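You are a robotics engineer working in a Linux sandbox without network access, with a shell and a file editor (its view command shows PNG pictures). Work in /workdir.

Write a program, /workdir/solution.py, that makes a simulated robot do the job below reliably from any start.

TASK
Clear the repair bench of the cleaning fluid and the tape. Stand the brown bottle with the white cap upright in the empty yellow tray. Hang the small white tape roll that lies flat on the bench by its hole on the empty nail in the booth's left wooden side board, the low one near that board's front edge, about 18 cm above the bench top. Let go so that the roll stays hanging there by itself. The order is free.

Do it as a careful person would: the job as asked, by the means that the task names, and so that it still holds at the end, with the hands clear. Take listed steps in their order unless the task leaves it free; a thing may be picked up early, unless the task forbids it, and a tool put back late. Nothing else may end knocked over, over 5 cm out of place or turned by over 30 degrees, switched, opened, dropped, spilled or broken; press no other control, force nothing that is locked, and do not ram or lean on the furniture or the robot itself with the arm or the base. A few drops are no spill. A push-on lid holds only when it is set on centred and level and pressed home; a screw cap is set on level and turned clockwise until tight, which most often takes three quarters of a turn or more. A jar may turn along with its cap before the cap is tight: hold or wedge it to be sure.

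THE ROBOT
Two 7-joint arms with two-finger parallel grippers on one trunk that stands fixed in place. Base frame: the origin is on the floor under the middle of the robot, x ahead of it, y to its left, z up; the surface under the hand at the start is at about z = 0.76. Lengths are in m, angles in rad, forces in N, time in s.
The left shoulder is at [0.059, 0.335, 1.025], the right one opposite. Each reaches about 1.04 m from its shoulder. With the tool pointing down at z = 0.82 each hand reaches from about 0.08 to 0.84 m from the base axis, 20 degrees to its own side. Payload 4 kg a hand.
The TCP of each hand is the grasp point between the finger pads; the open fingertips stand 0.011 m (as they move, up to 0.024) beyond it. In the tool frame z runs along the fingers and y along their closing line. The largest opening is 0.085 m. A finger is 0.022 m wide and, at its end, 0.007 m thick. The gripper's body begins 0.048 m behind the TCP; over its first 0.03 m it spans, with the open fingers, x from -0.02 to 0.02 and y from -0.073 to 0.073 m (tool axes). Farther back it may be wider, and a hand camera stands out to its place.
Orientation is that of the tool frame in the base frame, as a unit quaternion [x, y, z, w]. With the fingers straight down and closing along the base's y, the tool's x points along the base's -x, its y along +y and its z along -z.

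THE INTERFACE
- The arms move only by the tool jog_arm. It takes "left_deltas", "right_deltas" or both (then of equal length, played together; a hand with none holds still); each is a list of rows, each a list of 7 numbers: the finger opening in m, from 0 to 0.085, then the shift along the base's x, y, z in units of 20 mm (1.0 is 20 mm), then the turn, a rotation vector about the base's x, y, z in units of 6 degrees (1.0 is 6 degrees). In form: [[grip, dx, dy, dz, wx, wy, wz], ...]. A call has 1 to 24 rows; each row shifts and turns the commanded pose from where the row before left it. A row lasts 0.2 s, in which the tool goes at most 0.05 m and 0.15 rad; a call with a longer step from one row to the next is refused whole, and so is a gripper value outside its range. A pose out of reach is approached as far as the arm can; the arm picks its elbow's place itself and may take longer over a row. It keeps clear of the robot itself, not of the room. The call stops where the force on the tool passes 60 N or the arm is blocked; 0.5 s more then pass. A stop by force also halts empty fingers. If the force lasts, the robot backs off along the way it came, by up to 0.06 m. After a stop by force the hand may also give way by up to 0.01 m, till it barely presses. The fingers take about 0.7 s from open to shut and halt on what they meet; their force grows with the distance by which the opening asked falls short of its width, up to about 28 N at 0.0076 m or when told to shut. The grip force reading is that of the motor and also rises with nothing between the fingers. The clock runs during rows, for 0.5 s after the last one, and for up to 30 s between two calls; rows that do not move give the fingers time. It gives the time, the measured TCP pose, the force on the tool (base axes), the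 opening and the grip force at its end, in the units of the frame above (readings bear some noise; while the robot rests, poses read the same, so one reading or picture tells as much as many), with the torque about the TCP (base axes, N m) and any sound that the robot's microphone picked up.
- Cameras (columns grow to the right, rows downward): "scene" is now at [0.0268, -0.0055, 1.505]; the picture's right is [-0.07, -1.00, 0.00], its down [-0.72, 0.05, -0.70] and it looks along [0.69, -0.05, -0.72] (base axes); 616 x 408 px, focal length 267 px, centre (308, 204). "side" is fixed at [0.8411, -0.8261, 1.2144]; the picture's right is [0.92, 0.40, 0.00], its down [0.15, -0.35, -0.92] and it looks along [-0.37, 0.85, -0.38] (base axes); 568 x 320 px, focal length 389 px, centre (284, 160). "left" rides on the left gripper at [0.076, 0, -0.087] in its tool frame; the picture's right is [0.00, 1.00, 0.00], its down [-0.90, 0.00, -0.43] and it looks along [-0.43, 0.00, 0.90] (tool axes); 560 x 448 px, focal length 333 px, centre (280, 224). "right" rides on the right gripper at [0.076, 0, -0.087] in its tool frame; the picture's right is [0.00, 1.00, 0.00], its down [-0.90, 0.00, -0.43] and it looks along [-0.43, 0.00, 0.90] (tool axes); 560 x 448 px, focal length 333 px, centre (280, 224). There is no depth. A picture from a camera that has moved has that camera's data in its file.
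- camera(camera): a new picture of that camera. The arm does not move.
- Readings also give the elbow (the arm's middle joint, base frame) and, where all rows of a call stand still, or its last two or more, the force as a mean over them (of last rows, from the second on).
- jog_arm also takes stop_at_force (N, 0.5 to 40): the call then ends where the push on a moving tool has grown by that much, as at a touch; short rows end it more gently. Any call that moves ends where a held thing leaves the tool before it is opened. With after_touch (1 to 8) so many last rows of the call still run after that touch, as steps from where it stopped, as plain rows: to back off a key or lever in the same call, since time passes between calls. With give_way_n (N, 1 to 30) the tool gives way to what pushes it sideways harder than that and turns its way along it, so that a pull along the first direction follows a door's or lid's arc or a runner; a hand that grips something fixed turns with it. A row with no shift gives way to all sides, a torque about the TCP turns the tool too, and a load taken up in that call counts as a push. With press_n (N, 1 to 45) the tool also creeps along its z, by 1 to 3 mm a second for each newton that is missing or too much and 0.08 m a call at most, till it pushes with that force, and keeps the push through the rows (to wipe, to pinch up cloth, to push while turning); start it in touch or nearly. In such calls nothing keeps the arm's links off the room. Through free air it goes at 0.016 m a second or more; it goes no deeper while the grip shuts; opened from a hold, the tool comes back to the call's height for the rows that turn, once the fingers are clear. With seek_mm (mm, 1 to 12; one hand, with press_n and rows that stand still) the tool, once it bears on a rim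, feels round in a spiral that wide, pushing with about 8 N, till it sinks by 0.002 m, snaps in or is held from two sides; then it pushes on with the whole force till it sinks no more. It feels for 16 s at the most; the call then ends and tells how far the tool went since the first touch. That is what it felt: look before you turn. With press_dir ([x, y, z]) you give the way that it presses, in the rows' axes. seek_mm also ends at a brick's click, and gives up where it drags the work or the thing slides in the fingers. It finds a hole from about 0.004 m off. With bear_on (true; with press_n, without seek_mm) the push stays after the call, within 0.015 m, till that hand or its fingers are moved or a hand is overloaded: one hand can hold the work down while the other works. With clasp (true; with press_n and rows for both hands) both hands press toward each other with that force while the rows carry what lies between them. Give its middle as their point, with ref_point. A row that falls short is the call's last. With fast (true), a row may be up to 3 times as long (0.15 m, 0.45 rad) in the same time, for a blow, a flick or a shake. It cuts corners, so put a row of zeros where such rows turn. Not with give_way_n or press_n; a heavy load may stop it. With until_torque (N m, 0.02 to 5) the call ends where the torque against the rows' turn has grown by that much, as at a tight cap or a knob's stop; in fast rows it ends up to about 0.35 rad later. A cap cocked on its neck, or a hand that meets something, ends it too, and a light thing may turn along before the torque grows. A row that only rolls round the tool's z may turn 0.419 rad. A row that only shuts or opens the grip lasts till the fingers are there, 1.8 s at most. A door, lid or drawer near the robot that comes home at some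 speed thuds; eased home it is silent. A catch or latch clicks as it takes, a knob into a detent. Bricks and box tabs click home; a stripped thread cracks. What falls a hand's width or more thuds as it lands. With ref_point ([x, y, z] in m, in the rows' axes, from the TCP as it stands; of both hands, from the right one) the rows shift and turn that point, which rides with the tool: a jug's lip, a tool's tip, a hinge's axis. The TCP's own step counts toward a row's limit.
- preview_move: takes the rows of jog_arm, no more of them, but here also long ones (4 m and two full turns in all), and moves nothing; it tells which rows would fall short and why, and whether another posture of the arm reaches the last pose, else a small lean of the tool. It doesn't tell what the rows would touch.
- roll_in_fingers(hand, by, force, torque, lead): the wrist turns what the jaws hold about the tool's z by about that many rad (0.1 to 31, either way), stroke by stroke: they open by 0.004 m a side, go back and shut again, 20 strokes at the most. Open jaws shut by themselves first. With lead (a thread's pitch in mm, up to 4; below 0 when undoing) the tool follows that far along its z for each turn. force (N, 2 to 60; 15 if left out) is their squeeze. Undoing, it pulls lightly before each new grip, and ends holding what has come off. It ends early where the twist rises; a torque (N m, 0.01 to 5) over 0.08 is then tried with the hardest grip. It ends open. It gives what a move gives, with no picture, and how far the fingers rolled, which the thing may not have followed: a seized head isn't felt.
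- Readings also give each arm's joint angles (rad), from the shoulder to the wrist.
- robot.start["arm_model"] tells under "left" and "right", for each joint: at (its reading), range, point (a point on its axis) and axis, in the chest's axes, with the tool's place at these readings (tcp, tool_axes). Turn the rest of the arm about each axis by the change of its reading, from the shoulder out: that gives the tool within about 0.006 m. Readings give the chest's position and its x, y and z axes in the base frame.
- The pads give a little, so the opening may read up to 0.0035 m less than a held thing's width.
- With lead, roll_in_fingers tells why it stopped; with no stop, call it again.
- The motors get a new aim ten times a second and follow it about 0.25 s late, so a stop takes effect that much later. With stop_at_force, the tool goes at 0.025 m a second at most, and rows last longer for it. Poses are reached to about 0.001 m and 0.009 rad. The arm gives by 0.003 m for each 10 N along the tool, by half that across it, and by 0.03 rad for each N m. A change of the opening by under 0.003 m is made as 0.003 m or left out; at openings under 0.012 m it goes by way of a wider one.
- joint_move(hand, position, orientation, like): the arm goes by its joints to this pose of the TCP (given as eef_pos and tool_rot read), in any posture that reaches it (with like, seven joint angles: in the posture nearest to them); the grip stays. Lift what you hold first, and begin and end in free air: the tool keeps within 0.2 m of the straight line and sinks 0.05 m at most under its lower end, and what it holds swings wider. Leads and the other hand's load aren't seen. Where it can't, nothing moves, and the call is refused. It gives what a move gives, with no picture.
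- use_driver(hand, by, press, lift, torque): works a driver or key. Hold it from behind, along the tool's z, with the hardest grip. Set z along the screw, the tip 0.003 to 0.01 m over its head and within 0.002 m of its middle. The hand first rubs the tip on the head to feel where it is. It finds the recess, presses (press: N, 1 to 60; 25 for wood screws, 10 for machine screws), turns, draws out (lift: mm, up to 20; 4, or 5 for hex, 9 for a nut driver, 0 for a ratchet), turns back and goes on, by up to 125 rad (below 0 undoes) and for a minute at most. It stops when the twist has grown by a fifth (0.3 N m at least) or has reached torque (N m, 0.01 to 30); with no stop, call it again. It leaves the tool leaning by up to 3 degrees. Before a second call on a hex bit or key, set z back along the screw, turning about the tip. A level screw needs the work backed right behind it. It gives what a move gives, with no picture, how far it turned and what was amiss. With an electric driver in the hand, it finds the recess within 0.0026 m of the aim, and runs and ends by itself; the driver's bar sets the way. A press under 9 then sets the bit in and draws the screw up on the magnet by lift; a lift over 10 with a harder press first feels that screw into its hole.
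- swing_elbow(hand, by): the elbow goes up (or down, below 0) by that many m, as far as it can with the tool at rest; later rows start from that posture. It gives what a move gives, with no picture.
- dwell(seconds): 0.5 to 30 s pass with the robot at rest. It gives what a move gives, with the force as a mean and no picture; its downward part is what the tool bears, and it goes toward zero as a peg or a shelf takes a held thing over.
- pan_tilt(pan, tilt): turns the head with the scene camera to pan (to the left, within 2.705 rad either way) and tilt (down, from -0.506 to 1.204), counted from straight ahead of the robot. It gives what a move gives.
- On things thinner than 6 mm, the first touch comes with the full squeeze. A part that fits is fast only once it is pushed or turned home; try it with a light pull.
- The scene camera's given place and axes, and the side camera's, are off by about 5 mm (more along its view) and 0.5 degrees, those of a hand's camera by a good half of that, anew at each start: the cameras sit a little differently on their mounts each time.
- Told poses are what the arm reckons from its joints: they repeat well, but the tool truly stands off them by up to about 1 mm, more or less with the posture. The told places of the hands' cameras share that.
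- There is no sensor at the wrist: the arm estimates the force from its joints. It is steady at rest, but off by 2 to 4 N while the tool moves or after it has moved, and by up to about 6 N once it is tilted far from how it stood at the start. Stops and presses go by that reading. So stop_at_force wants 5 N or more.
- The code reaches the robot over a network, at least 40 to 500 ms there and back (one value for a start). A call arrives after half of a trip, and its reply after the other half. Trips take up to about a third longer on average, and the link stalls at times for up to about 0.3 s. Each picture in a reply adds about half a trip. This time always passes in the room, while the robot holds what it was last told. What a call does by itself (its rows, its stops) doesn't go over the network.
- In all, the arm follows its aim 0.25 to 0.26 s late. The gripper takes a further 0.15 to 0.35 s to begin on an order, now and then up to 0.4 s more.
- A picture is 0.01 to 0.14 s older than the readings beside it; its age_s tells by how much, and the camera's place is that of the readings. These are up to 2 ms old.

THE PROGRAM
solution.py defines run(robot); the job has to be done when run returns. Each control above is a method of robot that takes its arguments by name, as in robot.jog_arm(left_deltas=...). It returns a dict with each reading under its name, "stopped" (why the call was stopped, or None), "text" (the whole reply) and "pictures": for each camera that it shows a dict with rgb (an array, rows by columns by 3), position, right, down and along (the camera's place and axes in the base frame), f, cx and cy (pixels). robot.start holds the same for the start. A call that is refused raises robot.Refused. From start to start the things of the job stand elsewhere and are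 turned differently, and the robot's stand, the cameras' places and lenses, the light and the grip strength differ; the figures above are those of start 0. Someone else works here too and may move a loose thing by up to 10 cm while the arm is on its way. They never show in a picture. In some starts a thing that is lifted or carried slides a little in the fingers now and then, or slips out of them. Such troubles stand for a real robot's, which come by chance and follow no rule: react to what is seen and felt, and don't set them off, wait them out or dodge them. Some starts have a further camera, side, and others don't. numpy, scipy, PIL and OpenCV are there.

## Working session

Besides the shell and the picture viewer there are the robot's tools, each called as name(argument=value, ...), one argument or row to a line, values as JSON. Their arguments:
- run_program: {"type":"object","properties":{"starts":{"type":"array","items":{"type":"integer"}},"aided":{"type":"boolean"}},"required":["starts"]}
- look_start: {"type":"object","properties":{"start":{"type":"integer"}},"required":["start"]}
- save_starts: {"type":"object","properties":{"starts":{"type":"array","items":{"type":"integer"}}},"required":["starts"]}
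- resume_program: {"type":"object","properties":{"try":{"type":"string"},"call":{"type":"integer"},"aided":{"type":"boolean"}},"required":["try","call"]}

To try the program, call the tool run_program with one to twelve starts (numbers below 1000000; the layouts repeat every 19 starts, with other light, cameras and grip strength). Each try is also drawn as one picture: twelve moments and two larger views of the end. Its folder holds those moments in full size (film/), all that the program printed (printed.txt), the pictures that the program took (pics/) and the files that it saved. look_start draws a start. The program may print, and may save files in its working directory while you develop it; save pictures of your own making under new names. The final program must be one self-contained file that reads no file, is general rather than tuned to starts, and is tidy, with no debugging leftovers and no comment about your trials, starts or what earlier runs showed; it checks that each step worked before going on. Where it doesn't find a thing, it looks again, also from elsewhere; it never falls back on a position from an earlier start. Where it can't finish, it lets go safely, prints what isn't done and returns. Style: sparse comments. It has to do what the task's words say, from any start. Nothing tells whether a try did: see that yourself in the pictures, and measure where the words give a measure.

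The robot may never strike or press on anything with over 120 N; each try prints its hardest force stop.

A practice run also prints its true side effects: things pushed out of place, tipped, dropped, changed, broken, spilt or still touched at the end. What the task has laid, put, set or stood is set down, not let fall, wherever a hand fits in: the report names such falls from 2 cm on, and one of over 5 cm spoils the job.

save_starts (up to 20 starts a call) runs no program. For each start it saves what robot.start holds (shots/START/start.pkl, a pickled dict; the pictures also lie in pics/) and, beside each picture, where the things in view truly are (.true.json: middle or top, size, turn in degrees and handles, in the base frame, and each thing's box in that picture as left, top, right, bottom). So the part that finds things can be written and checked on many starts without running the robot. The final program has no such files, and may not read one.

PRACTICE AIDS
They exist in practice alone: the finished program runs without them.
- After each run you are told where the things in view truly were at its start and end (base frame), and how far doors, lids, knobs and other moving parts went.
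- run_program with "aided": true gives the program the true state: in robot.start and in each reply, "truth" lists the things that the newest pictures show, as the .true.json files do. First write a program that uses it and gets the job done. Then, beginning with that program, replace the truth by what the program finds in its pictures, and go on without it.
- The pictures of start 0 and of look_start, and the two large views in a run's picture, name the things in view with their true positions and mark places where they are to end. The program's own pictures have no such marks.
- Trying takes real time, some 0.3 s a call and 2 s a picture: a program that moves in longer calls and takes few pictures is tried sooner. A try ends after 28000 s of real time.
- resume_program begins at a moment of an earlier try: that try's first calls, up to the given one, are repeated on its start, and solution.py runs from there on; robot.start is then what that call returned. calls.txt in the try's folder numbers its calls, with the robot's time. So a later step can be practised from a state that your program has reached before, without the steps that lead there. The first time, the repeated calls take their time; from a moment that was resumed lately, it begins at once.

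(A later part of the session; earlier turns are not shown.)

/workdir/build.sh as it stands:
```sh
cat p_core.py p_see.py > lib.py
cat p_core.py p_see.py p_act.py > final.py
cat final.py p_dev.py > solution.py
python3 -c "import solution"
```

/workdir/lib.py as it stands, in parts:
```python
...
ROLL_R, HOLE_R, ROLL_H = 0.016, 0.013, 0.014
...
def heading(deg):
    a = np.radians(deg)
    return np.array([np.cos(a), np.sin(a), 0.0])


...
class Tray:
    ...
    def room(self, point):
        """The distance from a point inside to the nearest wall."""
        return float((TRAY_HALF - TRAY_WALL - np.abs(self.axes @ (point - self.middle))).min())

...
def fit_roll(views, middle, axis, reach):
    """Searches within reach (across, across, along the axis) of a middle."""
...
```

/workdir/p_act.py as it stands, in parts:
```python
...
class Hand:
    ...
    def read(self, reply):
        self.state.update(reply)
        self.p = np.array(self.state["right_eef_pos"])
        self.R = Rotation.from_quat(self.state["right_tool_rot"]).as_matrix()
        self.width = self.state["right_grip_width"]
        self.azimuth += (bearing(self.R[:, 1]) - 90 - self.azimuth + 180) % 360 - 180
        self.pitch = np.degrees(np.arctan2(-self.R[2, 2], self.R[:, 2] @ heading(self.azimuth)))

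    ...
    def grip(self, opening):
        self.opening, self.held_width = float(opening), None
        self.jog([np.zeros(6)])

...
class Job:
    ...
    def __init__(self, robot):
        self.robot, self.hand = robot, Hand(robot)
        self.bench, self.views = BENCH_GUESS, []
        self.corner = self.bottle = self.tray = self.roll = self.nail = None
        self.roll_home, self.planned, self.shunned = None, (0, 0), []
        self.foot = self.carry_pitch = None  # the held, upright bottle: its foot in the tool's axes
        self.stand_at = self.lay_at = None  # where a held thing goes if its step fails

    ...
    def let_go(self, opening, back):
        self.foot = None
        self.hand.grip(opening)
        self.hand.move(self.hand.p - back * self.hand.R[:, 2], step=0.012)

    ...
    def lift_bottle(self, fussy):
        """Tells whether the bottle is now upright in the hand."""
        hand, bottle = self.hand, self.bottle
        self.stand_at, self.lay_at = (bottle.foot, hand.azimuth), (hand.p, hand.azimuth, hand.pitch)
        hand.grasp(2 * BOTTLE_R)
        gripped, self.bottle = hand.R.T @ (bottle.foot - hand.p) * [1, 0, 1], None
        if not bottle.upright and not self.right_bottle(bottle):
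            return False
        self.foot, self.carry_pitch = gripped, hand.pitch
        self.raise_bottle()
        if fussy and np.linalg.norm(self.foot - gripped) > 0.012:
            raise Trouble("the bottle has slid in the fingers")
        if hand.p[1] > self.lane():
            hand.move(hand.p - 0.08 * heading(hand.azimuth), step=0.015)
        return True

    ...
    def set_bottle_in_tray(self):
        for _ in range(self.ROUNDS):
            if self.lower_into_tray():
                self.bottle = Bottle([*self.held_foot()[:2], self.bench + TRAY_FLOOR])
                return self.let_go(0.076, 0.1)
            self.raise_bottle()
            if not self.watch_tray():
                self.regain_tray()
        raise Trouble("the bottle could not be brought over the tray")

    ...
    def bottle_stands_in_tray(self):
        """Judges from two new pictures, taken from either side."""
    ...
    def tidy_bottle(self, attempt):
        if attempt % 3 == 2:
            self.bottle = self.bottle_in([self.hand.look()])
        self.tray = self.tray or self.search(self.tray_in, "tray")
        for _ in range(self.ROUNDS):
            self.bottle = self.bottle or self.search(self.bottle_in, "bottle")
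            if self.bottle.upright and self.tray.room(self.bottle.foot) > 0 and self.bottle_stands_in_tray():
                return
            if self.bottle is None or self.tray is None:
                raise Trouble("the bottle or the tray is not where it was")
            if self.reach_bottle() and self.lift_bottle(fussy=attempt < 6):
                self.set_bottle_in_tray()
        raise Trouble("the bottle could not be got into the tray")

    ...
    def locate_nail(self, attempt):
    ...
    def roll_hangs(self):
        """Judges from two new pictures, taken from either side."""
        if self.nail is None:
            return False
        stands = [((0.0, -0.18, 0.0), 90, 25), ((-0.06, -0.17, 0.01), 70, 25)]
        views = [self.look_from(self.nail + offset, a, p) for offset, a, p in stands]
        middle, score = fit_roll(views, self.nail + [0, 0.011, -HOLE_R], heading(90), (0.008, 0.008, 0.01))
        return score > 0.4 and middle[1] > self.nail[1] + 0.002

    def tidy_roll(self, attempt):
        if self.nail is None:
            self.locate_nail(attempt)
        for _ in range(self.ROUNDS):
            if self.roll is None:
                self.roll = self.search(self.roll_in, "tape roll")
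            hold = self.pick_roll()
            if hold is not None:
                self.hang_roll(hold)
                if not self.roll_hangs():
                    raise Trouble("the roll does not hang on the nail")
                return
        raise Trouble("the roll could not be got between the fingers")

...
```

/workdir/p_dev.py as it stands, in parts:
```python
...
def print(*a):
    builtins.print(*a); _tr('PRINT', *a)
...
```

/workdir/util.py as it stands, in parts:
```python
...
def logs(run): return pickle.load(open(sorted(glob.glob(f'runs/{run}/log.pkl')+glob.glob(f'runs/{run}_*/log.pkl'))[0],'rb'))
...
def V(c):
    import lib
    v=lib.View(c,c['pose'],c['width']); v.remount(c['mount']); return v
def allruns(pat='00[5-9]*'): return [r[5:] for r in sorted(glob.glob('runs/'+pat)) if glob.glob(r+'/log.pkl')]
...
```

```bash
cd /workdir && python3 - <<'E'
s=open('p_act.py').read()
def rep(a,b):
    global s
    assert s.count(a)==1,(s.count(a),a)
    s=s.replace(a,b)
rep("""        self.roll_home, self.planned, self.shunned = None, (0, 0), []
""","""        self.roll_home, self.bottle_set_down = None, False
        self.planned, self.shunned = (0, 0), []
""")
rep("""        gripped, self.bottle = hand.R.T @ (bottle.foot - hand.p) * [1, 0, 1], None
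""","""        gripped = hand.R.T @ (bottle.foot - hand.p) * [1, 0, 1]
        self.bottle, self.bottle_set_down = None, False
""")
rep("""                return self.let_go(0.076, 0.1)
""","""                self.bottle_set_down = True
                return self.let_go(0.076, 0.1)
""")
rep("""            if self.bottle.upright and self.tray.room(self.bottle.foot) > 0 and self.bottle_stands_in_tray():""",
"""            if self.bottle_set_down and self.bottle.upright and self.bottle_stands_in_tray():""")
rep("""        if self.nail is None:
            return False
        stands = [((0.0, -0.18""","""        self.hand.grip(0.044)
        stands = [((0.0, -0.18""")
rep("""            self.locate_nail(attempt)
        for _""","""            self.locate_nail(attempt)
        elif self.roll is None and self.roll_hangs():
            return
        for _""")
rep("return score > 0.4 and middle[1]","return score > 0.6 and middle[1]")
open('p_act.py','w').write(s)
E
sh build.sh; cat > t14.py <<'E'
from util import *
from lib import *
import re
out=[];hang=[]
for r in allruns('00[78]*')+allruns('01[2-5]*'):
    L=logs(r); tr=open(f'runs/{r}/trace.txt').read()
    if '> locate_nail' not in tr: continue
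    ks=[int(k) for k in re.findall(r'look (\d+)',tr.split('> locate_nail')[1].split('> pick_roll')[0])][3:5]
    nail=np.array([float(x) for x in re.findall(r'find_nail \(\[(.*?)\]',tr)[-1].split()])
    out.append(fit_roll([V(L[k]) for k in ks],nail+[0,.011,-HOLE_R],heading(90),(.008,.008,.01))[1])
    if '< roll_hangs True' in tr: hang.append(float(re.findall(r'fit_roll \(.*,([\d.]+)\)',tr.split('< roll_hangs True')[0])[-1]))
print('empty',len(out),np.round(np.percentile(out,[50,90,100]),2),'hanging',len(hang),np.round(np.percentile(hang,[0,10,50]),2))
E
python3 t14.py
```

```text
empty 46 [0.16 0.17 0.24] hanging 43 [0.94 0.95 0.96]
```

```bash
cd /workdir && sh build.sh && cp final.py solution.py && cp final.py keep/v016.py && wc -l solution.py && cat solution.py | sed -n 1,520p
```

```text
1121 solution.py
"""Stands the cleaning-fluid bottle in the yellow tray and hangs the tape roll on its nail."""
import cv2
import numpy as np
from scipy import ndimage, optimize, sparse
from scipy.spatial.transform import Rotation

UP = np.array([0.0, 0.0, 1.0])
BENCH_GUESS = 0.76
BOTTLE_R, BOTTLE_H, CAP_R, CAP_H = 0.024, 0.119, 0.0145, 0.020
ROLL_R, HOLE_R, ROLL_H = 0.016, 0.013, 0.014
TRAY_HALF, TRAY_H, TRAY_WALL, TRAY_FLOOR = np.array([0.059, 0.041]), 0.020, 0.004, 0.003
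NAIL_HEIGHT = 0.18


def unit(v):
    v = np.asarray(v, float)
    return v / np.linalg.norm(v, axis=-1, keepdims=True)


def heading(deg):
    a = np.radians(deg)
    return np.array([np.cos(a), np.sin(a), 0.0])


def bearing(v):
    return float(np.degrees(np.arctan2(v[1], v[0])))


def aim(azimuth, pitch):
    """Tool axes that point along the azimuth, pitched down, with the camera underneath."""
    ahead, p = heading(azimuth), np.radians(pitch)
    z = ahead * np.cos(p) - UP * np.sin(p)
    x = -ahead * np.sin(p) - UP * np.cos(p)
    return np.column_stack([x, np.cross(z, x), z])


def tip_reach(width):
    """How far the fingertips stand beyond the TCP at this opening."""
    return np.sqrt(0.0572 ** 2 - (width / 2 - 0.005) ** 2) - 0.0322


def grid(*axes):
    return np.stack(np.meshgrid(*axes, indexing="ij"), -1)


def ramp(x, low, high):
    return np.clip((x - low) / (high - low), 0, 1)


class View:
    """A picture with its camera's geometry; mount is a correction in the tool's axes."""

    def __init__(self, picture, tool=None, width=0.085):
        self.rgb = np.asarray(picture["rgb"])
        self.f, self.centre = picture["f"], np.array([picture["cx"], picture["cy"]]) - 0.5
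        axes = np.column_stack([picture[k] for k in ("right", "down", "along")])
        self.told = np.array(picture["position"], float), Rotation.from_matrix(axes).as_matrix()
        self.tool, self.width = tool, width
        self.origin, self.axes = self.told
        self.clear = np.ones(self.rgb.shape[:2], np.float32)
        if tool is not None:
            self.hide_fingers()
        rgb = cv2.GaussianBlur(self.rgb.astype(np.float32), (0, 0), 0.8) + 4
        r, g, b = cv2.split(np.log(rgb))
        rg, gb, light = r - g, g - b, g - np.median(g[self.clear > 0])
        self.pale, self.cool, self.light = b, b - r, light
        self.amber = ramp(rg - gb / 2, 0.28, 0.48) * ramp(light, 0.2, -0.1) * ramp(light + rg, 1.1, 0.8)
        self.yellow = ramp(gb - rg, 0.2, 0.4) * ramp(rg, 0.0, 0.1)
        self.white = ramp(light, 0.1, 0.45) * ramp(np.abs(b - r), 0.35, 0.2)
        self.cap, self.label = self.white - self.amber, np.maximum(self.white, self.amber)
        self.wood = ramp(rg, 0.17, 0.29) * ramp(gb, 0.14, 0.26)

    def remount(self, mount):
        R = self.tool[1]
        self.origin = self.told[0] + R @ mount[:3]
        self.axes = Rotation.from_rotvec(R @ mount[3:]).as_matrix() @ self.told[1]

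    def hide(self, points, margin=0):
        hull = cv2.convexHull(np.clip(self.project(points), -5e3, 5e3).astype(np.int32))
        cv2.fillConvexPoly(self.clear, hull, 0)
        if margin:
            cv2.polylines(self.clear, [hull], True, 0, 2 * margin)

    def hide_fingers(self, slack=0.004):
        p, R = self.tool
        self.clear[:] = 1
        inner, tip = self.width / 2 - slack, tip_reach(self.width) + slack
        for side in (-1, 1):
            pad = grid([-0.011 - slack, 0.011 + slack], [inner, inner + 0.008 + 2 * slack], [tip - 0.045, tip])
            link = np.vstack([grid([-0.02, 0.02], [inner, inner + 0.03], [tip - 0.04]).reshape(-1, 3),
                              grid([-0.02, 0.02], [0.01, 0.08], [-0.06]).reshape(-1, 3)])
            for part in (pad.reshape(-1, 3), link):
                self.hide(p + (part * [1, side, 1]) @ R.T)

    def project(self, points):
        q = (np.asarray(points) - self.origin) @ self.axes
        return self.centre + self.f * q[..., :2] / np.maximum(q[..., 2:], 1e-4)

    def rays(self, pixels):
        q = (np.asarray(pixels, float) - self.centre) / self.f
        return unit(np.concatenate([q, np.ones_like(q[..., :1])], -1) @ self.axes.T)

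    def on_plane(self, pixels, point, normal=UP):
        d = self.rays(pixels)
        return self.origin + d * ((point - self.origin) @ normal / (d @ normal))[..., None]

    def sample(self, image, points):
        """The image's values at these 3-D points; 0 outside the picture."""
        uv = np.clip(self.project(points), -9, 9999).astype(np.float32)
        count = uv.size // 2
        flat = np.resize(uv, (-(-count // 512), 512, 2))
        out = cv2.remap(image, flat, None, cv2.INTER_LINEAR, borderMode=cv2.BORDER_CONSTANT)
        return out.reshape((-1,) + image.shape[2:])[:count].reshape(uv.shape[:-1] + image.shape[2:])


def triangulate(origins, rays, index):
    """The points nearest to the rays that share an index, and each ray's angular miss."""
    across = np.eye(3) - rays[:, :, None] * rays[:, None, :]
    A = np.tile(1e-9 * np.eye(3), (index.max() + 1, 1, 1))
    b = np.zeros((len(A), 3, 1))
    np.add.at(A, index, across)
    np.add.at(b, index, across @ origins[:, :, None])
    points = np.linalg.solve(A, b)[..., 0]
    return points, unit(points[index] - origins) - rays


def track_features(views):
    """Features seen in several views, as arrays of view number, pixel and track number."""
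    sift, found = cv2.SIFT_create(2500, contrastThreshold=0.015), []
    for v in views:
        grey = cv2.cvtColor(v.rgb, cv2.COLOR_RGB2GRAY)
        grey = cv2.createCLAHE(2.0, (4, 4)).apply(grey)
        keys, marks = sift.detectAndCompute(grey, (v.clear > 0).astype(np.uint8))
        found.append((np.array([k.pt for k in keys]).reshape(-1, 2) - 0.25, marks))
    first = np.cumsum([0] + [len(px) for px, _ in found])
    links = []
    for i, a in enumerate(views):
        for j, b in enumerate(views[:i]):
            if min(len(found[i][0]), len(found[j][0])) < 2 or np.linalg.norm(a.origin - b.origin) < 0.04:
                continue
            pairs = cv2.BFMatcher().knnMatch(found[i][1], found[j][1], 2)
            m = np.array([(p.queryIdx, p.trainIdx) for p, q in pairs if p.distance < 0.8 * q.distance])
            if len(m):
                rays = np.vstack([a.rays(found[i][0][m[:, 0]]), b.rays(found[j][0][m[:, 1]])])
                origins = np.repeat([a.origin, b.origin], len(m), 0)
                _, miss = triangulate(origins, rays, np.tile(np.arange(len(m)), 2))
                good = np.linalg.norm(miss, axis=1).reshape(2, -1).max(0) < 0.025
                links.append(m[good] + first[[i, j]])
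    links = np.vstack(links)
    graph = sparse.coo_matrix((np.ones(len(links)), links.T), (first[-1], first[-1]))
    track = sparse.csgraph.connected_components(graph, directed=False)[1]
    used = np.unique(links)
    owner = np.repeat(np.arange(len(views)), np.diff(first))
    return owner[used], np.vstack([px for px, _ in found])[used], track[used]


def calibrate(views):
    """Finds how the hand camera really sits on its mount, and the features' places."""
    owner, pixels, track = track_features(views)
    spread = np.array([0.003] * 3 + [0.005] * 3)

    def solve(mount):
        origins, rays = np.empty((len(owner), 3)), np.empty((len(owner), 3))
        for k, v in enumerate(views):
            v.remount(mount)
            origins[owner == k], rays[owner == k] = v.origin, v.rays(pixels[owner == k])
        points, miss = triangulate(origins, rays, track)
        return points, miss * views[0].f

    x = np.zeros(6)
    for gate in (12.0, 3.0, 1.5):
        track = np.unique(track, return_inverse=True)[1]
        miss = np.linalg.norm(solve(x * spread)[1], axis=1)
        keep = ~np.isin(track, track[miss > gate])
        owner, pixels = owner[keep], pixels[keep]
        track = np.unique(track[keep], return_inverse=True)[1]
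        x = optimize.least_squares(lambda x: np.append(solve(x * spread)[1], x), x,
                                   loss="cauchy", f_scale=gate / 3, max_nfev=25).x
    return x * spread, solve(x * spread)[0]


def bench_height(points):
    z = points[np.abs(points[:, 2] - BENCH_GUESS) < 0.04, 2]
    if len(z) < 20:
        return BENCH_GUESS
    peak = z[np.argmax((np.abs(z[:, None] - z) < 0.0015).sum(1))]
    return float(np.median(z[np.abs(z - peak) < 0.003]))


def climb(score, x, steps, halvings=4):
    """Pattern search for the highest score."""
    x, steps = np.array(x, float), np.diag(np.array(steps, float))
    steps = steps[steps.any(1)]
    moves = np.array([*steps] + [a + sign * b for k, a in enumerate(steps) for b in steps[:k] for sign in (-1, 1)])
    best = score(x)
    for _ in range(halvings + 1):
        for _ in range(12):
            before = best
            for move in np.vstack([moves, -moves]):
                value = score(x + move)
                if value > best + 1e-6:
                    x, best = x + move, value
            if best == before:
                break
        moves = moves / 2
    return x, best


def circle(axis, count=24):
    e = unit(np.cross(axis, [1.0, 0, 0] if abs(axis[0]) < 0.9 else UP))
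    t = np.linspace(0, 2 * np.pi, count, endpoint=False)[:, None]
    return np.cos(t) * e + np.sin(t) * np.cross(axis, e)


def blobs(view, image, min_pixels):
    _, labels, stats, _ = cv2.connectedComponentsWithStats((image * view.clear > 0.5).astype(np.uint8))
    order = np.argsort(-stats[1:, 4])[:10] + 1
    return [np.argwhere(labels == k)[:, ::-1] for k in order if stats[k, 4] >= min_pixels]


def outline_match(view, parts, margin):
    """How well convex parts (points, colour, weight; far to near) show their colours, with the
    first part's colour absent around them; and the share of them that is in sight."""
    depth = (np.vstack([p for p, _, _ in parts]) - view.origin) @ view.axes[:, 2]
    if depth.min() < 0.02:
        return 0.0, 0.0
    hulls = [cv2.convexHull(view.project(p).astype(np.float32))[:, 0] for p, _, _ in parts]
    band, corners = int(np.ceil(margin * view.f / depth.mean())), np.vstack(hulls)
    low = np.maximum(corners.min(0).astype(int) - band - 1, 0)
    high = np.minimum(corners.max(0).astype(int) + band + 2, view.clear.shape[::-1])
    if (high - low).min() < 2:
        return 0.0, 0.0
    box = np.s_[low[1]:high[1], low[0]:high[0]]
    labels, clear = np.zeros(view.clear[box].shape, np.uint8), view.clear[box] > 0
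    shapes = [np.round((h - low) * 16).astype(np.int32) for h in hulls]
    cv2.polylines(labels, shapes, True, 99, 2 * band, shift=4)
    for k, shape in enumerate(shapes):
        cv2.fillConvexPoly(labels, shape, k + 1, shift=4)
    labels *= clear
    around = parts[0][1][box][labels == 99]
    score = -around.sum() / (around.size + 1)
    for k, (_, colour, weight) in enumerate(parts):
        inside = colour[box][labels == k + 1]
        score += weight * inside.sum() / (inside.size + 0.005 * cv2.contourArea(hulls[k]) + 1)
    return float(score), np.count_nonzero(labels % 99) / (cv2.contourArea(cv2.convexHull(corners)) + 1)


def agreement(matches):
    """The mean score of the views that have the thing in sight."""
    score, seen = np.array(matches).T
    weight = ramp(seen, 0.08, 0.2) if len(seen) == 1 else ramp(seen, 0.2, 0.6)
    return float(score @ weight / (weight.sum() + 0.1))


class Bottle:
    def __init__(self, foot, axis=UP):
        self.foot, self.axis = np.array(foot, float), axis
        self.upright = axis[2] > 0.9

    def section(self, *profile):
        ring = circle(self.axis, 16)
        return np.vstack([self.foot + h * self.axis + r * ring for h, r in profile])

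    def hull(self, grow=0.0):
        r = BOTTLE_R + grow
        return self.section((-grow, r), (0.088, r), (BOTTLE_H + grow, CAP_R + grow))

    def match(self, view):
        r, neck = BOTTLE_R - 0.0012, BOTTLE_H - CAP_H
        base, label, shoulder = (0.1, 0.0, 0.6) if self.upright else (0.25, 0.25, 0.25)
        parts = [(self.section((0, r - 0.002), (0.014, r)), view.amber, base),
                 (self.section((0.014, r), (0.060, r)), view.label, label),
                 (self.section((0.060, r), (0.078, r), (0.090, 0.019), (neck, 0.013)), view.amber, shoulder),
                 (self.section((neck, CAP_R), (BOTTLE_H, CAP_R)), view.cap, 0.3)]
        level = (view.origin - self.foot) @ self.axis
        order = np.argsort(-np.abs(level - np.array([0.007, 0.037, 0.08, 0.109])))
        parts = [parts[k] for k in order]
        return outline_match(view, [(parts[0][0][:1], view.amber, 0.0)] + parts, 0.005)


def fit_bottle(views, start, halvings=4, rise=0.0):
    """Shifts the bottle, and turns a fallen one, to where it fits the views best.
    With rise, the search's step in height, it may also rest on something."""
    middle = start.foot + start.axis * BOTTLE_H / 2

    def posed(x):
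        axis = UP if start.upright else unit(heading(bearing(start.axis) + x[3]) + (start.axis[2] + x[4]) * UP)
        return Bottle(middle + x[:3] - axis * BOTTLE_H / 2, axis)

    steps = [0.008, 0.008, rise] + ([] if start.upright else [10, 20 * rise])
    x, score = climb(lambda x: agreement([posed(x).match(v) for v in views]), np.zeros(len(steps)), steps, halvings)
    return posed(x), score


def fit_held_bottle(view, foot):
    """Where the foot is if the bottle has slid along its axis, and the score."""
    feet = foot - np.arange(-0.02, 0.045, 0.001)[:, None] * UP
    scores = [Bottle(f).match(view)[0] for f in feet]
    return feet[np.argmax(scores)], max(scores)


def find_bottle(views, bench):
    """The best fit of a standing bottle or, if that is poor, of a fallen one; and its score."""
    def best_of(poses, patches, tried):
        seeds = [Bottle(view.on_plane(pixels.mean(0), UP * (bench + height)) - along * axis, axis)
                 for view in views for pixels in blobs(view, view.amber, 40)[:patches] for axis, along, height in poses]
        seeds = sorted((b for b in seeds if on_bench(b.foot)), key=lambda b: -agreement([b.match(v) for v in views]))
        fits = [fit_bottle(views, b, 1) for b in seeds[:tried]]
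        return fit_bottle(views, max(fits, key=lambda f: f[1])[0]) if fits else (None, 0.0)

    standing = best_of([(UP, h, h) for h in (0.05, 0.075)], 10, 4)
    if standing[1] > 0.65:
        return standing
    lying = [(heading(a), along, BOTTLE_R) for a in range(0, 360, 15) for along in (0.01, 0.035, 0.06, 0.08)]
    fallen = best_of(lying, 2, 10)
    return fallen if fallen[1] > max(standing[1] + 0.1, 0.55) else standing


def on_bench(p):
    return 0.15 < p[0] < 1.1 and abs(p[1]) < 0.8


class Tray:
    def __init__(self, middle, turn):
        self.middle, self.turn = np.array(middle, float), turn
        self.axes = np.array([heading(turn), heading(turn + 90)])

    def room(self, point):
        """The distance from a point inside to the nearest wall."""
        return float((TRAY_HALF - TRAY_WALL - np.abs(self.axes @ (point - self.middle))).min())

    def match(self, view):
        """Goes by the walls, as the floor is glossy."""
        signs = grid([-1, 1], [-1, 1]).reshape(-1, 2)
        foot, rim, floor = (self.middle + h * UP + signs * (TRAY_HALF - inset) @ self.axes
                            for h, inset in ((0, 0.002), (TRAY_H, 0.0005), (TRAY_FLOOR, 0.007)))
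        return outline_match(view, [(np.vstack([foot, rim]), view.yellow, 1.0), (floor, view.yellow, 0.0)], 0.008)


def fit_tray(views, start, halvings=4):
    def posed(x):
        return Tray(start.middle + [x[0], x[1], 0], start.turn + x[2])

    x, score = climb(lambda x: agreement([posed(x).match(v) for v in views]), np.zeros(3), [0.008, 0.008, 8], halvings)
    return posed(x), score


def find_tray(views, bench):
    seeds = []
    for view in views:
        for pixels in blobs(view, view.yellow, 300):
            spots = view.on_plane(pixels, UP * (bench + TRAY_H / 2))[:, :2]
            middle, size, _ = cv2.minAreaRect(spots.astype(np.float32))
            if on_bench(middle) and 0.05 < max(size) < 0.2:
                seeds += [Tray([*middle, bench], turn) for turn in range(0, 180, 20)]
    seeds.sort(key=lambda t: -agreement([t.match(v) for v in views]))
    fits = [fit_tray(views, t, 1) for t in seeds[:5]]
    if not fits:
        return None, 0.0
    return fit_tray(views, max(fits, key=lambda f: f[1])[0])


def ring_match(view, middles, axis):
    """For each of these middles of the roll: how clearly its near face shows as a pale ring."""
    middles = np.asarray(middles, float)
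    side = np.sign((view.origin - middles) @ axis)[..., None]
    faces, spokes = (middles + side * axis * ROLL_H / 2)[..., None, :], circle(axis)
    wall, edge = (ROLL_R + HOLE_R) / 2, 0.0032
    inner, ring, outer = (view.sample(view.pale, faces + spokes * (wall + d)) for d in (-edge, 0, edge))
    clear_in, clear_out = (view.sample(view.clear, faces + spokes * (wall + d)) > 0.99 for d in (0, edge))
    total = (np.tanh((ring - inner) / 0.4) * clear_in + np.tanh((ring - outer) / 0.4) * clear_out).sum(-1)
    return total / np.maximum(clear_in.sum(-1) + clear_out.sum(-1), 1.2 * len(spokes))


def fit_roll(views, middle, axis, reach):
    """Searches within reach (across, across, along the axis) of a middle."""
    across = circle(axis, 4)[:2]
    basis = np.vstack([across, axis])
    for span, step in ((np.array(reach), 0.001), (np.minimum(reach, 0.001), 0.00025)):
        options = middle + grid(*(np.arange(-s, s + 1e-6, step) for s in span)).reshape(-1, 3) @ basis
        scores = np.mean([ring_match(v, options, axis) for v in views], 0)
        middle = options[scores.argmax()]
    return middle, float(scores.max())


def find_flat_roll(view, bench, near=None, within=0.15):
    """The best place for a roll lying flat, and its score."""
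    step, wall = 0.001, (ROLL_R + HOLE_R) / 2
    low, high = ([0.2, -0.7], [1.0, 0.5]) if near is None else (near[:2] - within, near[:2] + within)
    plane = grid(np.arange(low[0], high[0], step), np.arange(low[1], high[1], step), [bench + ROLL_H])[:, :, 0]
    pale, clear = view.sample(view.pale, plane), view.sample(view.clear, plane) > 0.99
    rough = np.zeros_like(pale)
    for spoke in circle(UP, 12):
        inner, ring, outer = (np.round(-spoke[:2] * r / step).astype(int) for r in (0.009, wall, 0.02))
        on = np.roll(pale, ring, (0, 1))
        contrast = sum(np.tanh((on - np.roll(pale, d, (0, 1))) / 0.4) for d in (inner, outer))
        rough += contrast * np.roll(clear, outer, (0, 1)) * clear
    peaks = np.argwhere((rough == ndimage.maximum_filter(rough, 15)) & (rough > 4))
    peaks = sorted(map(tuple, peaks), key=lambda p: -rough[p])[:6]
    fits = [fit_roll([view], plane[p] - UP * ROLL_H / 2, UP, (0.002, 0.002, 0)) for p in peaks]
    return max(fits, key=lambda f: f[1], default=(None, 0.0))


def edge_match(view, feet):
    """For upright lines on these feet: wood on their right and none on their left."""
    right = unit(np.cross(feet - view.origin, UP))[..., None, :]
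    line = feet[..., None, :] + np.linspace(0.03, 0.33, 16)[:, None] * UP
    clear = view.sample(view.clear, line) > 0.99
    contrast = sum(view.sample(view.wood, line + d * right) - view.sample(view.wood, line - d * right)
                   for d in (0.001, 0.003, 0.008)) / 3
    return (contrast * clear).sum(-1) / np.maximum(clear.sum(-1), 6)


def find_board(views, bench):
    """The foot of the left side board's front edge, and its score in the second-best view."""
    foot = np.array([0.65, 0.25, bench])
    for span, step, power in ((0.3, 0.004, 2), (0.024, 0.001, 1)):
        offsets = np.arange(-span, span + 1e-6, step)
        feet = foot + grid(offsets, offsets, [0.0]).reshape(-1, 3)
        scores = np.array([edge_match(v, feet) for v in views])
        best = (np.maximum(scores, 0) ** power).sum(0).argmax()
        foot = feet[best]
    return foot, float(np.sort(scores[:, best])[-2])


def steel_specks(view, distance):
    """Small, dull spots that are greyer than all that lies around them."""
    size = int(0.011 * view.f / distance) | 1
    cool = cv2.GaussianBlur(view.cool, (0, 0), 0.0005 * view.f / distance)
    ground = np.maximum.reduce([cv2.morphologyEx(cool, cv2.MORPH_OPEN, np.ones(shape, np.uint8))
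                                for shape in ((size, 1), (1, size))])
    glare = cv2.dilate(ramp(view.light, 0.75, 0.95), np.ones((size // 2, size // 2), np.uint8))
    return np.minimum(cool - ground, 0.3) * (1 - glare) * view.clear


def find_nail(views, corner):
    """The tip of the nail: of the specks of steel that all views agree on, the farthest off the board."""
    step = 0.001
    space = corner + grid(np.arange(0.025, 0.16, step), -np.arange(-0.006, 0.056, step),
                          NAIL_HEIGHT + np.arange(-0.025, 0.025, step))
    middle = corner + [0.08, -0.02, NAIL_HEIGHT]
    votes = [v.sample(steel_specks(v, np.linalg.norm(v.origin - middle)), space) for v in views]
    score = ndimage.gaussian_filter(np.exp(np.mean(np.log(np.array(votes) + 0.01), 0)) - 0.01, 0.8)
    peaks = np.argwhere((score == ndimage.maximum_filter(score, 9)) & (score > 0.02))
    peaks = [p for p in map(tuple, peaks) if 0.016 < corner[1] - space[p][1] < 0.05]
    if not peaks:
        return None, 0.0
    strongest = max(score[p] for p in peaks)
    best = min((p for p in peaks if score[p] > 0.5 * strongest), key=lambda p: space[p][1])
    close = (np.linalg.norm(space - space[best], axis=-1) < 0.006) * np.maximum(score - 0.7 * score[best], 0)
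    return np.tensordot(close, space, 3) / close.sum(), float(score[best])


class Trouble(Exception):
    """A step did not work."""


class Blocked(Trouble):
    """The arm did not get where it was sent."""


class Hand:
    """The right arm. Its azimuth is counted on past 360 degrees, which follows the wrist's winding."""

    WRIST, NEAREST, FARTHEST = 0.3095, 0.27, 0.722

    def __init__(self, robot):
        self.robot, self.state = robot, dict(robot.start)
        self.shoulder = np.add(self.state["chest position"], self.state["arm_model"]["right"]["point"][1])
        self.azimuth = 220 + np.degrees(self.state["right_joint angles"][6])
        self.opening, self.held_width, self.mount = 0.085, None, np.zeros(6)
        self.read(robot.start)

    def read(self, reply):
        self.state.update(reply)
        self.p = np.array(self.state["right_eef_pos"])
        self.R = Rotation.from_quat(self.state["right_tool_rot"]).as_matrix()
        self.width = self.state["right_grip_width"]
        self.azimuth += (bearing(self.R[:, 1]) - 90 - self.azimuth + 180) % 360 - 180
        self.pitch = np.degrees(np.arctan2(-self.R[2, 2], self.R[:, 2] @ heading(self.azimuth)))

    def reaches(self, p, R):
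        return self.NEAREST < np.linalg.norm(p - self.WRIST * R[:, 2] - self.shoulder) < self.FARTHEST

    def holds(self):
        return self.held_width is not None and abs(self.width - self.held_width) < 0.004

    def jog(self, rows, **options):
        self.read(self.robot.jog_arm(right_deltas=[[self.opening, *map(float, r)] for r in rows], **options))
        stopped = self.state.get("stopped") or ""
        if self.held_width is not None and ("left the tool" in stopped or not self.holds()):
            self.held_width = None
            raise Trouble("it slipped out of the fingers")
        return stopped

    def grip(self, opening):
        self.opening, self.held_width = float(opening), None
        self.jog([np.zeros(6)])

    def grasp(self, width):
        self.grip(width - 0.011)
        if abs(self.width - width) > 0.005:
            raise Trouble("the fingers did not close on it")
        self.held_width = self.width

    def glide(self, p, azimuth, pitch, step, **options):
        """A straight move; returns why it was stopped, if it was."""
        start, end = np.array([*self.p, self.azimuth, self.pitch]), np.array([*p, azimuth, pitch])
        count = int(np.ceil(max(np.linalg.norm((end - start)[:3]) / step,
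                                np.linalg.norm((end - start)[3:]) / min(7.5, 300 * step), 1)))
        rows, before = [], self.R
        for pose in np.linspace(start, end, count + 1)[1:]:
            R = aim(*pose[3:])
            turn = Rotation.from_matrix(R @ before.T).as_rotvec(degrees=True)
            rows.append(np.append((end - start)[:3] / count / 0.02, turn / 6))
            before = R
        for k in range(0, count, 22):
            stopped = self.jog(rows[k:k + 22], **options)
            if stopped:
                return stopped
```

```bash
cd /workdir && cat solution.py | sed -n 520,830p
```

```text
                return stopped
        return ""

    def move(self, p, azimuth=None, pitch=None, step=0.035):
        azimuth = self.azimuth if azimuth is None else azimuth
        pitch = self.pitch if pitch is None else pitch
        for slack in (0.003, 0.008):
            stopped = self.glide(p, azimuth, pitch, step)
            if stopped:
                raise Blocked(stopped)
            if np.linalg.norm(self.p - p) < slack:
                return
        raise Blocked("the arm fell short of its aim")

    def feel(self, p, force=6, step=0.002):
        """Creeps toward p; tells whether it touched something on the way."""
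        stopped = self.glide(p, self.azimuth, self.pitch, step, stop_at_force=force)
        return bool(stopped) or np.linalg.norm(self.p - p) > 0.004

    def feel_on(self, p, least, step=0.002):
        """Like feel, but a stop more than least short of p is tried again, in case it was noise."""
        for _ in range(2):
            touched = self.feel(p, step=step)
            if not touched or np.linalg.norm(self.p - p) < least:
                return touched
        raise Trouble("something is in the way")

    def look(self):
        reply = self.robot.camera(camera="right")
        self.read(reply)
        view = View(reply["pictures"]["right"], (self.p, self.R), self.width)
        view.remount(self.mount)
        return view

    @staticmethod
    def spheres(p, R, width):
        """Middles and radii of spheres that cover the hand and wrist."""
        half = [(0, width / 2 + 0.002, tip_reach(width) - 0.008, 0.011), (0, width / 2 + 0.012, -0.025, 0.018),
                (0, 0.05, -0.06, 0.025), (0.07, 0.025, -0.175, 0.033)]
        middle = [(0.082, 0, -0.1, 0.021), (-0.04, 0, -0.1, 0.022), (0, 0, -0.09, 0.04)]
        middle += [(0, 0, z, 0.048) for z in (-0.14, -0.2, -0.26, -0.31)]
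        balls = np.vstack([half, np.multiply(half, [1, -1, 1, 1]), middle])
        return p + balls[:, :3] @ R.T, balls[:, 3]


class Job:
    # TCP, azimuth and pitch of the poses from which the bench is looked over
    SURVEY = [((0.48, -0.10, 1.05), 360, 75), ((0.52, -0.12, 1.05), 285, 90), ((0.60, -0.15, 1.05), 190, 85),
              ((0.52, -0.15, 1.05), 90, 80), ((0.56, -0.12, 1.05), 55, 55), ((0.66, -0.10, 1.00), 85, 45),
              ((0.68, -0.14, 0.97), 45, 60)]
    FURTHER = [((0.38, 0.06, 1.05), 90, 95), ((0.45, -0.45, 1.08), 90, 95), ((0.60, -0.35, 1.08), 190, 90)]
    HUB = np.array([0.5, -0.14, 1.06])
    CARRY, HANG_PITCH, TRIES, ROUNDS = 0.055, 20, 8, 5

    def __init__(self, robot):
        self.robot, self.hand = robot, Hand(robot)
        self.bench, self.views = BENCH_GUESS, []
        self.corner = self.bottle = self.tray = self.roll = self.nail = None
        self.roll_home, self.bottle_set_down = None, False
        self.planned, self.shunned = (0, 0), []
        self.foot = self.carry_pitch = None  # the held, upright bottle: its foot in the tool's axes
        self.stand_at = self.lay_at = None  # where a held thing goes if its step fails

    # Getting about

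    def lane(self):
        """The y up to which the hand stays clear of all that hangs at the side board."""
        return (0.15 if self.corner is None else self.corner[1]) - 0.17

    def travel(self, p, azimuth, pitch):
        """Goes to a pose over the top of the things on the bench and round the booth's corner."""
        hand, p, height = self.hand, np.array(p, float), self.bench + 0.21
        if hand.p[1] > self.lane() and hand.pitch < 80:
            hand.move(hand.p - hand.R[:, 2] * min(0.1, (hand.p[1] - self.lane()) * 2))
        if hand.p[2] < height - 0.01:
            hand.move([*hand.p[:2], height], step=0.025)
        if hand.p[1] > self.lane() + 0.01:
            hand.move([hand.p[0], self.lane(), hand.p[2]])
        way = np.array([p[0], min(p[1], self.lane()), max(p[2], height)])
        if not hand.reaches(way, aim(azimuth, pitch)):
            way[:2] += (self.HUB - way)[:2] * 0.15
        between = np.linspace([*hand.p, hand.azimuth, hand.pitch], [*way, azimuth, pitch], 7)[1:-1]
        swings = abs(azimuth - hand.azimuth) > 80 and min(pitch, hand.pitch) < 75
        if swings or not all(hand.reaches(q[:3], aim(*q[3:])) for q in between):
            hand.move((hand.p + self.HUB) / 2)
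            hand.move(self.HUB, pitch=90)
            hand.move(self.HUB, azimuth)
        for q in (way, np.array([*p[:2], way[2]]), p):
            if q is way or np.linalg.norm(q - hand.p) > 0.004:
                hand.move(q, azimuth, pitch)

    def crowding(self, p, R, width, things):
        """A cost for how near the hand comes to the side board, its leads and the given things."""
        middles, radii = Hand.spheres(p, R, width)

        def box_gap(beyond):
            return (np.linalg.norm(np.maximum(beyond, 0), axis=1) + np.minimum(beyond.max(1), 0) - radii).min()

        gaps = []
        if self.corner is not None:
            beyond = (self.corner - middles)[:, :2]
            gaps += [box_gap(beyond) - 0.01, box_gap(beyond - [0, 0.085]) / 4]
        if "tray" in things and self.tray is not None:
            flat = np.abs((middles - self.tray.middle) @ self.tray.axes.T) - TRAY_HALF
            gaps.append(box_gap(np.column_stack([flat, middles[:, 2] - self.bench - TRAY_H])) - 0.004)
        if "bottle" in things and self.bottle is not None:
            offset = middles - self.bottle.foot
            along = offset @ self.bottle.axis
            across = np.linalg.norm(offset - along[:, None] * self.bottle.axis, axis=1)
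            gaps.append(box_gap(np.column_stack([across - BOTTLE_R, along - BOTTLE_H, -along])) - 0.025)
        return -4000 * np.minimum(gaps, 0).sum()

    def plan(self, tcp, options, width, things):
        """The cheapest (azimuth, pitch, cost) option that is in reach; tcp(R) gives the hand's place."""
        usable = []
        for azimuth, pitch, cost in options:
            R = aim(azimuth, pitch)
            poses = [tcp(R) + d for d in (0, -0.08 * R[:, 2], self.CARRY * UP)]
            if all(self.hand.reaches(p, R) for p in poses):
                cost += 30 * sum(abs(azimuth - a) + abs(pitch - p) < 15 for a, p in self.shunned)
                usable.append((cost + max(self.crowding(p, R, width, things) for p in poses), azimuth, pitch))
        if not usable:
            raise Trouble("it is out of reach")
        self.planned = min(usable)[1:]
        return self.planned

    def open_spot(self):
        """A place on the bare front of the bench, clear of the tray and the roll."""
        home = self.HUB if self.roll_home is None else self.roll_home
        shifts = np.arange(-0.3, 0.09, 0.02)
        spots = grid([home[0]], home[1] + shifts, [self.bench]).reshape(-1, 3)
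        room = np.full(len(spots), 0.09)
        for middle, radius in ((self.tray and self.tray.middle, np.linalg.norm(TRAY_HALF)), (self.roll, ROLL_R)):
            if middle is not None:
                room = np.minimum(room, np.linalg.norm(spots - middle, axis=1) - radius)
        return spots[np.argmax(room - 0.05 * np.abs(shifts))]

    def let_go(self, opening, back):
        self.foot = None
        self.hand.grip(opening)
        self.hand.move(self.hand.p - back * self.hand.R[:, 2], step=0.012)

    def lay_down(self, p):
        """Lowers a lying thing from above p till it rests, and lets go."""
        self.hand.move(p + 0.012 * UP, step=0.012)
        self.hand.feel(p - 0.02 * UP)
        self.let_go(self.hand.width + 0.02, 0.1)

    # Looking

    def park_left(self):
        shift = np.array([0.30, 0.42, 1.12]) - self.hand.state["left_eef_pos"]
        count = int(np.linalg.norm(shift) / 0.04) + 1
        self.hand.read(self.robot.jog_arm(left_deltas=[[0.085, *map(float, shift / count / 0.02), 0, 0, 0]] * count))

    def recalibrate(self):
        self.hand.mount, points = calibrate(self.views)
        self.bench = bench_height(points)

    def survey(self):
        self.views = []
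        for pose in self.SURVEY:
            self.hand.move(np.array(pose[0]), *pose[1:])
            self.views.append(self.hand.look())
        self.recalibrate()
        corner, score = find_board(self.views, self.bench)
        self.corner = corner if score > 0.3 else None
        self.bottle, self.tray = self.bottle_in(self.views), self.tray_in(self.views)
        self.roll = self.roll_home = self.roll_in(self.views)

    def bottle_in(self, views):
        bottle, score = find_bottle(views, self.bench)
        return bottle if score > 0.5 else None

    def tray_in(self, views):
        tray, score = find_tray(views, self.bench)
        return tray if score > 0.6 else None

    def roll_in(self, views):
        roll, score = max((find_flat_roll(v, self.bench) for v in views), key=lambda f: f[1])
        return roll if score > 0.72 else None

    def search(self, find, name):
        """Looks from here, then from one lookout after another."""
        self.hand.grip(0.085)
        views = [self.hand.look()]
        for pose in self.SURVEY[::-1] + self.FURTHER:
            self.travel(*pose)
            views.append(self.hand.look())
            found = find(views[-3:])
            if found is not None:
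                return found
        raise Trouble(f"the {name} is not to be seen")

    # The bottle

    def bottle_grips(self):
        """Options (azimuth, pitch, cost). Only a grip from its cap's side can turn a fallen bottle upright."""
        bottle = self.bottle
        if bottle.upright:
            return [(a, p, 0.3 * abs(a - 45) + 1.5 * (50 - p)) for a in range(25, 120, 5) for p in range(35, 51, 5)]
        along, against = ((bearing(bottle.axis) + turn - 25) % 360 + 25 for turn in (0, 180))
        options = [(a, p, 50 + abs(p - 70) + 0.2 * a) for a in (along, against) for p in range(50, 91, 10)]
        if along < 190 and (bottle.foot + bottle.axis * BOTTLE_H / 2)[0] < self.open_spot()[0] + 0.12:
            options += [(along, p, 130 - p) for p in (130, 125, 120)]
        return options

    def reach_bottle(self):
        """Brings the open fingers round the bottle; tells whether it stayed where it was seen."""
        hand, bottle = self.hand, self.bottle

        def tcp(R):
            return self.bottle.foot + 0.064 * self.bottle.axis - (0.006 if bottle.upright else 0.01) * R[:, 2]

        options = [(a, p, cost) for a, p, cost in self.bottle_grips()
                   if hand.reaches(tcp(aim(a, p)) - 0.15 * aim(a, p)[:, 2], aim(a, p))]
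        azimuth, pitch = self.plan(tcp, options, 0.076, ["tray"])
        R, views = aim(azimuth, pitch), []
        hand.grip(0.076)
        self.travel(tcp(R) - 0.15 * R[:, 2], azimuth, pitch)
        for stand_off in (0.15, 0.10, 0.07, 0.045, 0.02, 0.0):
            hand.move(tcp(R) - stand_off * R[:, 2], azimuth, pitch, step=0.012)
            view = hand.look()
            seen, score = fit_bottle([view], self.bottle)
            leeway = 0.012 if views and bottle.upright else 0.03
            if score < 0.35 or np.linalg.norm(seen.foot - self.bottle.foot) > leeway:
                hand.move(tcp(R) - 0.15 * R[:, 2], step=0.02)
                self.bottle = self.bottle_in([hand.look()])
                return False
            views.append(view)
            if stand_off > 0.04:
                self.bottle = fit_bottle(views[-3:], seen, rise=0.004)[0] if len(views) > 1 else seen
        return True

    def lift_bottle(self, fussy):
        """Tells whether the bottle is now upright in the hand."""
        hand, bottle = self.hand, self.bottle
        self.stand_at, self.lay_at = (bottle.foot, hand.azimuth), (hand.p, hand.azimuth, hand.pitch)
        hand.grasp(2 * BOTTLE_R)
        gripped = hand.R.T @ (bottle.foot - hand.p) * [1, 0, 1]
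        self.bottle, self.bottle_set_down = None, False
        if not bottle.upright and not self.right_bottle(bottle):
            return False
        self.foot, self.carry_pitch = gripped, hand.pitch
        self.raise_bottle()
        if fussy and np.linalg.norm(self.foot - gripped) > 0.012:
            raise Trouble("the bottle has slid in the fingers")
        if hand.p[1] > self.lane():
            hand.move(hand.p - 0.08 * heading(hand.azimuth), step=0.015)
        return True

    def right_bottle(self, bottle):
        """Turns a fallen bottle upright if the grip allows it; else lays it down with its cap toward the robot."""
        hand, spot = self.hand, self.open_spot()
        p, pitch, along = hand.p, hand.pitch, heading(hand.azimuth) @ bottle.axis > 0
        from_cap = pitch > 110
        azimuth = 90 if from_cap else 135 if along else 300
        above = np.array([*spot[:2], p[2] + 0.1])
        hand.move(p + 0.1 * UP, step=0.01)
        hand.move(above, pitch=90, step=0.015)
        hand.move(above, azimuth, step=0.02)
        slope = np.degrees(np.arcsin(bottle.axis[2]))
        hand.move(above, azimuth, pitch - 90 * from_cap + (slope if along else -slope), step=0.015)
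        self.stand_at = spot, azimuth
        if not from_cap:
            self.lay_down(spot + (BOTTLE_R + 0.009) * UP)
            self.bottle = self.bottle_in([hand.look()])
        return from_cap

    def held_foot(self):
        return self.hand.p + self.hand.R @ self.foot

    def look_past_bottle(self):
        """Notes how the bottle sits in the fingers; returns the picture with the bottle masked."""
        view = self.hand.look()
        foot, score = fit_held_bottle(view, self.held_foot())
        if score > 0.35:
            self.foot = self.hand.R.T @ (foot - self.hand.p)
        view.hide(Bottle(self.held_foot()).hull(0.003))
        return view

    def raise_bottle(self):
        for _ in range(2):
            lack = self.bench + self.CARRY - self.held_foot()[2]
            if lack > 0.004:
                self.hand.move(self.hand.p + lack * UP, step=0.01)
                self.look_past_bottle()

    def bring_foot_to(self, p, azimuth, step):
        self.hand.move(p - aim(azimuth, self.carry_pitch) @ self.foot, azimuth, self.carry_pitch, step=step)

    def touch_down(self, level):
        """Lowers the bottle till it stands on something at about this level."""
        if not self.hand.feel_on(self.hand.p + (level - 0.018 - self.held_foot()[2]) * UP, 0.029):
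            raise Trouble("nothing is felt under the bottle")

    def watch_tray(self):
        """Finds the tray anew past the bottle in the hand; tells whether it is in sight."""
        view = self.look_past_bottle()
        tray, score = fit_tray([view], self.tray)
        if score < 0.65:
            tray = self.tray_in([view])
        elif score - agreement([self.tray.match(view)]) < 0.03:
            tray = self.tray
        self.tray = tray or self.tray
        return tray is not None

    def regain_tray(self):
        hand, start = self.hand, (self.hand.p, self.hand.azimuth)
        for back, turn in ((0.06, 0), (0.13, 0), (0.1, 35), (0.13, 70), (0.1, -20)):
            azimuth = max(start[1] + turn, 25)
```

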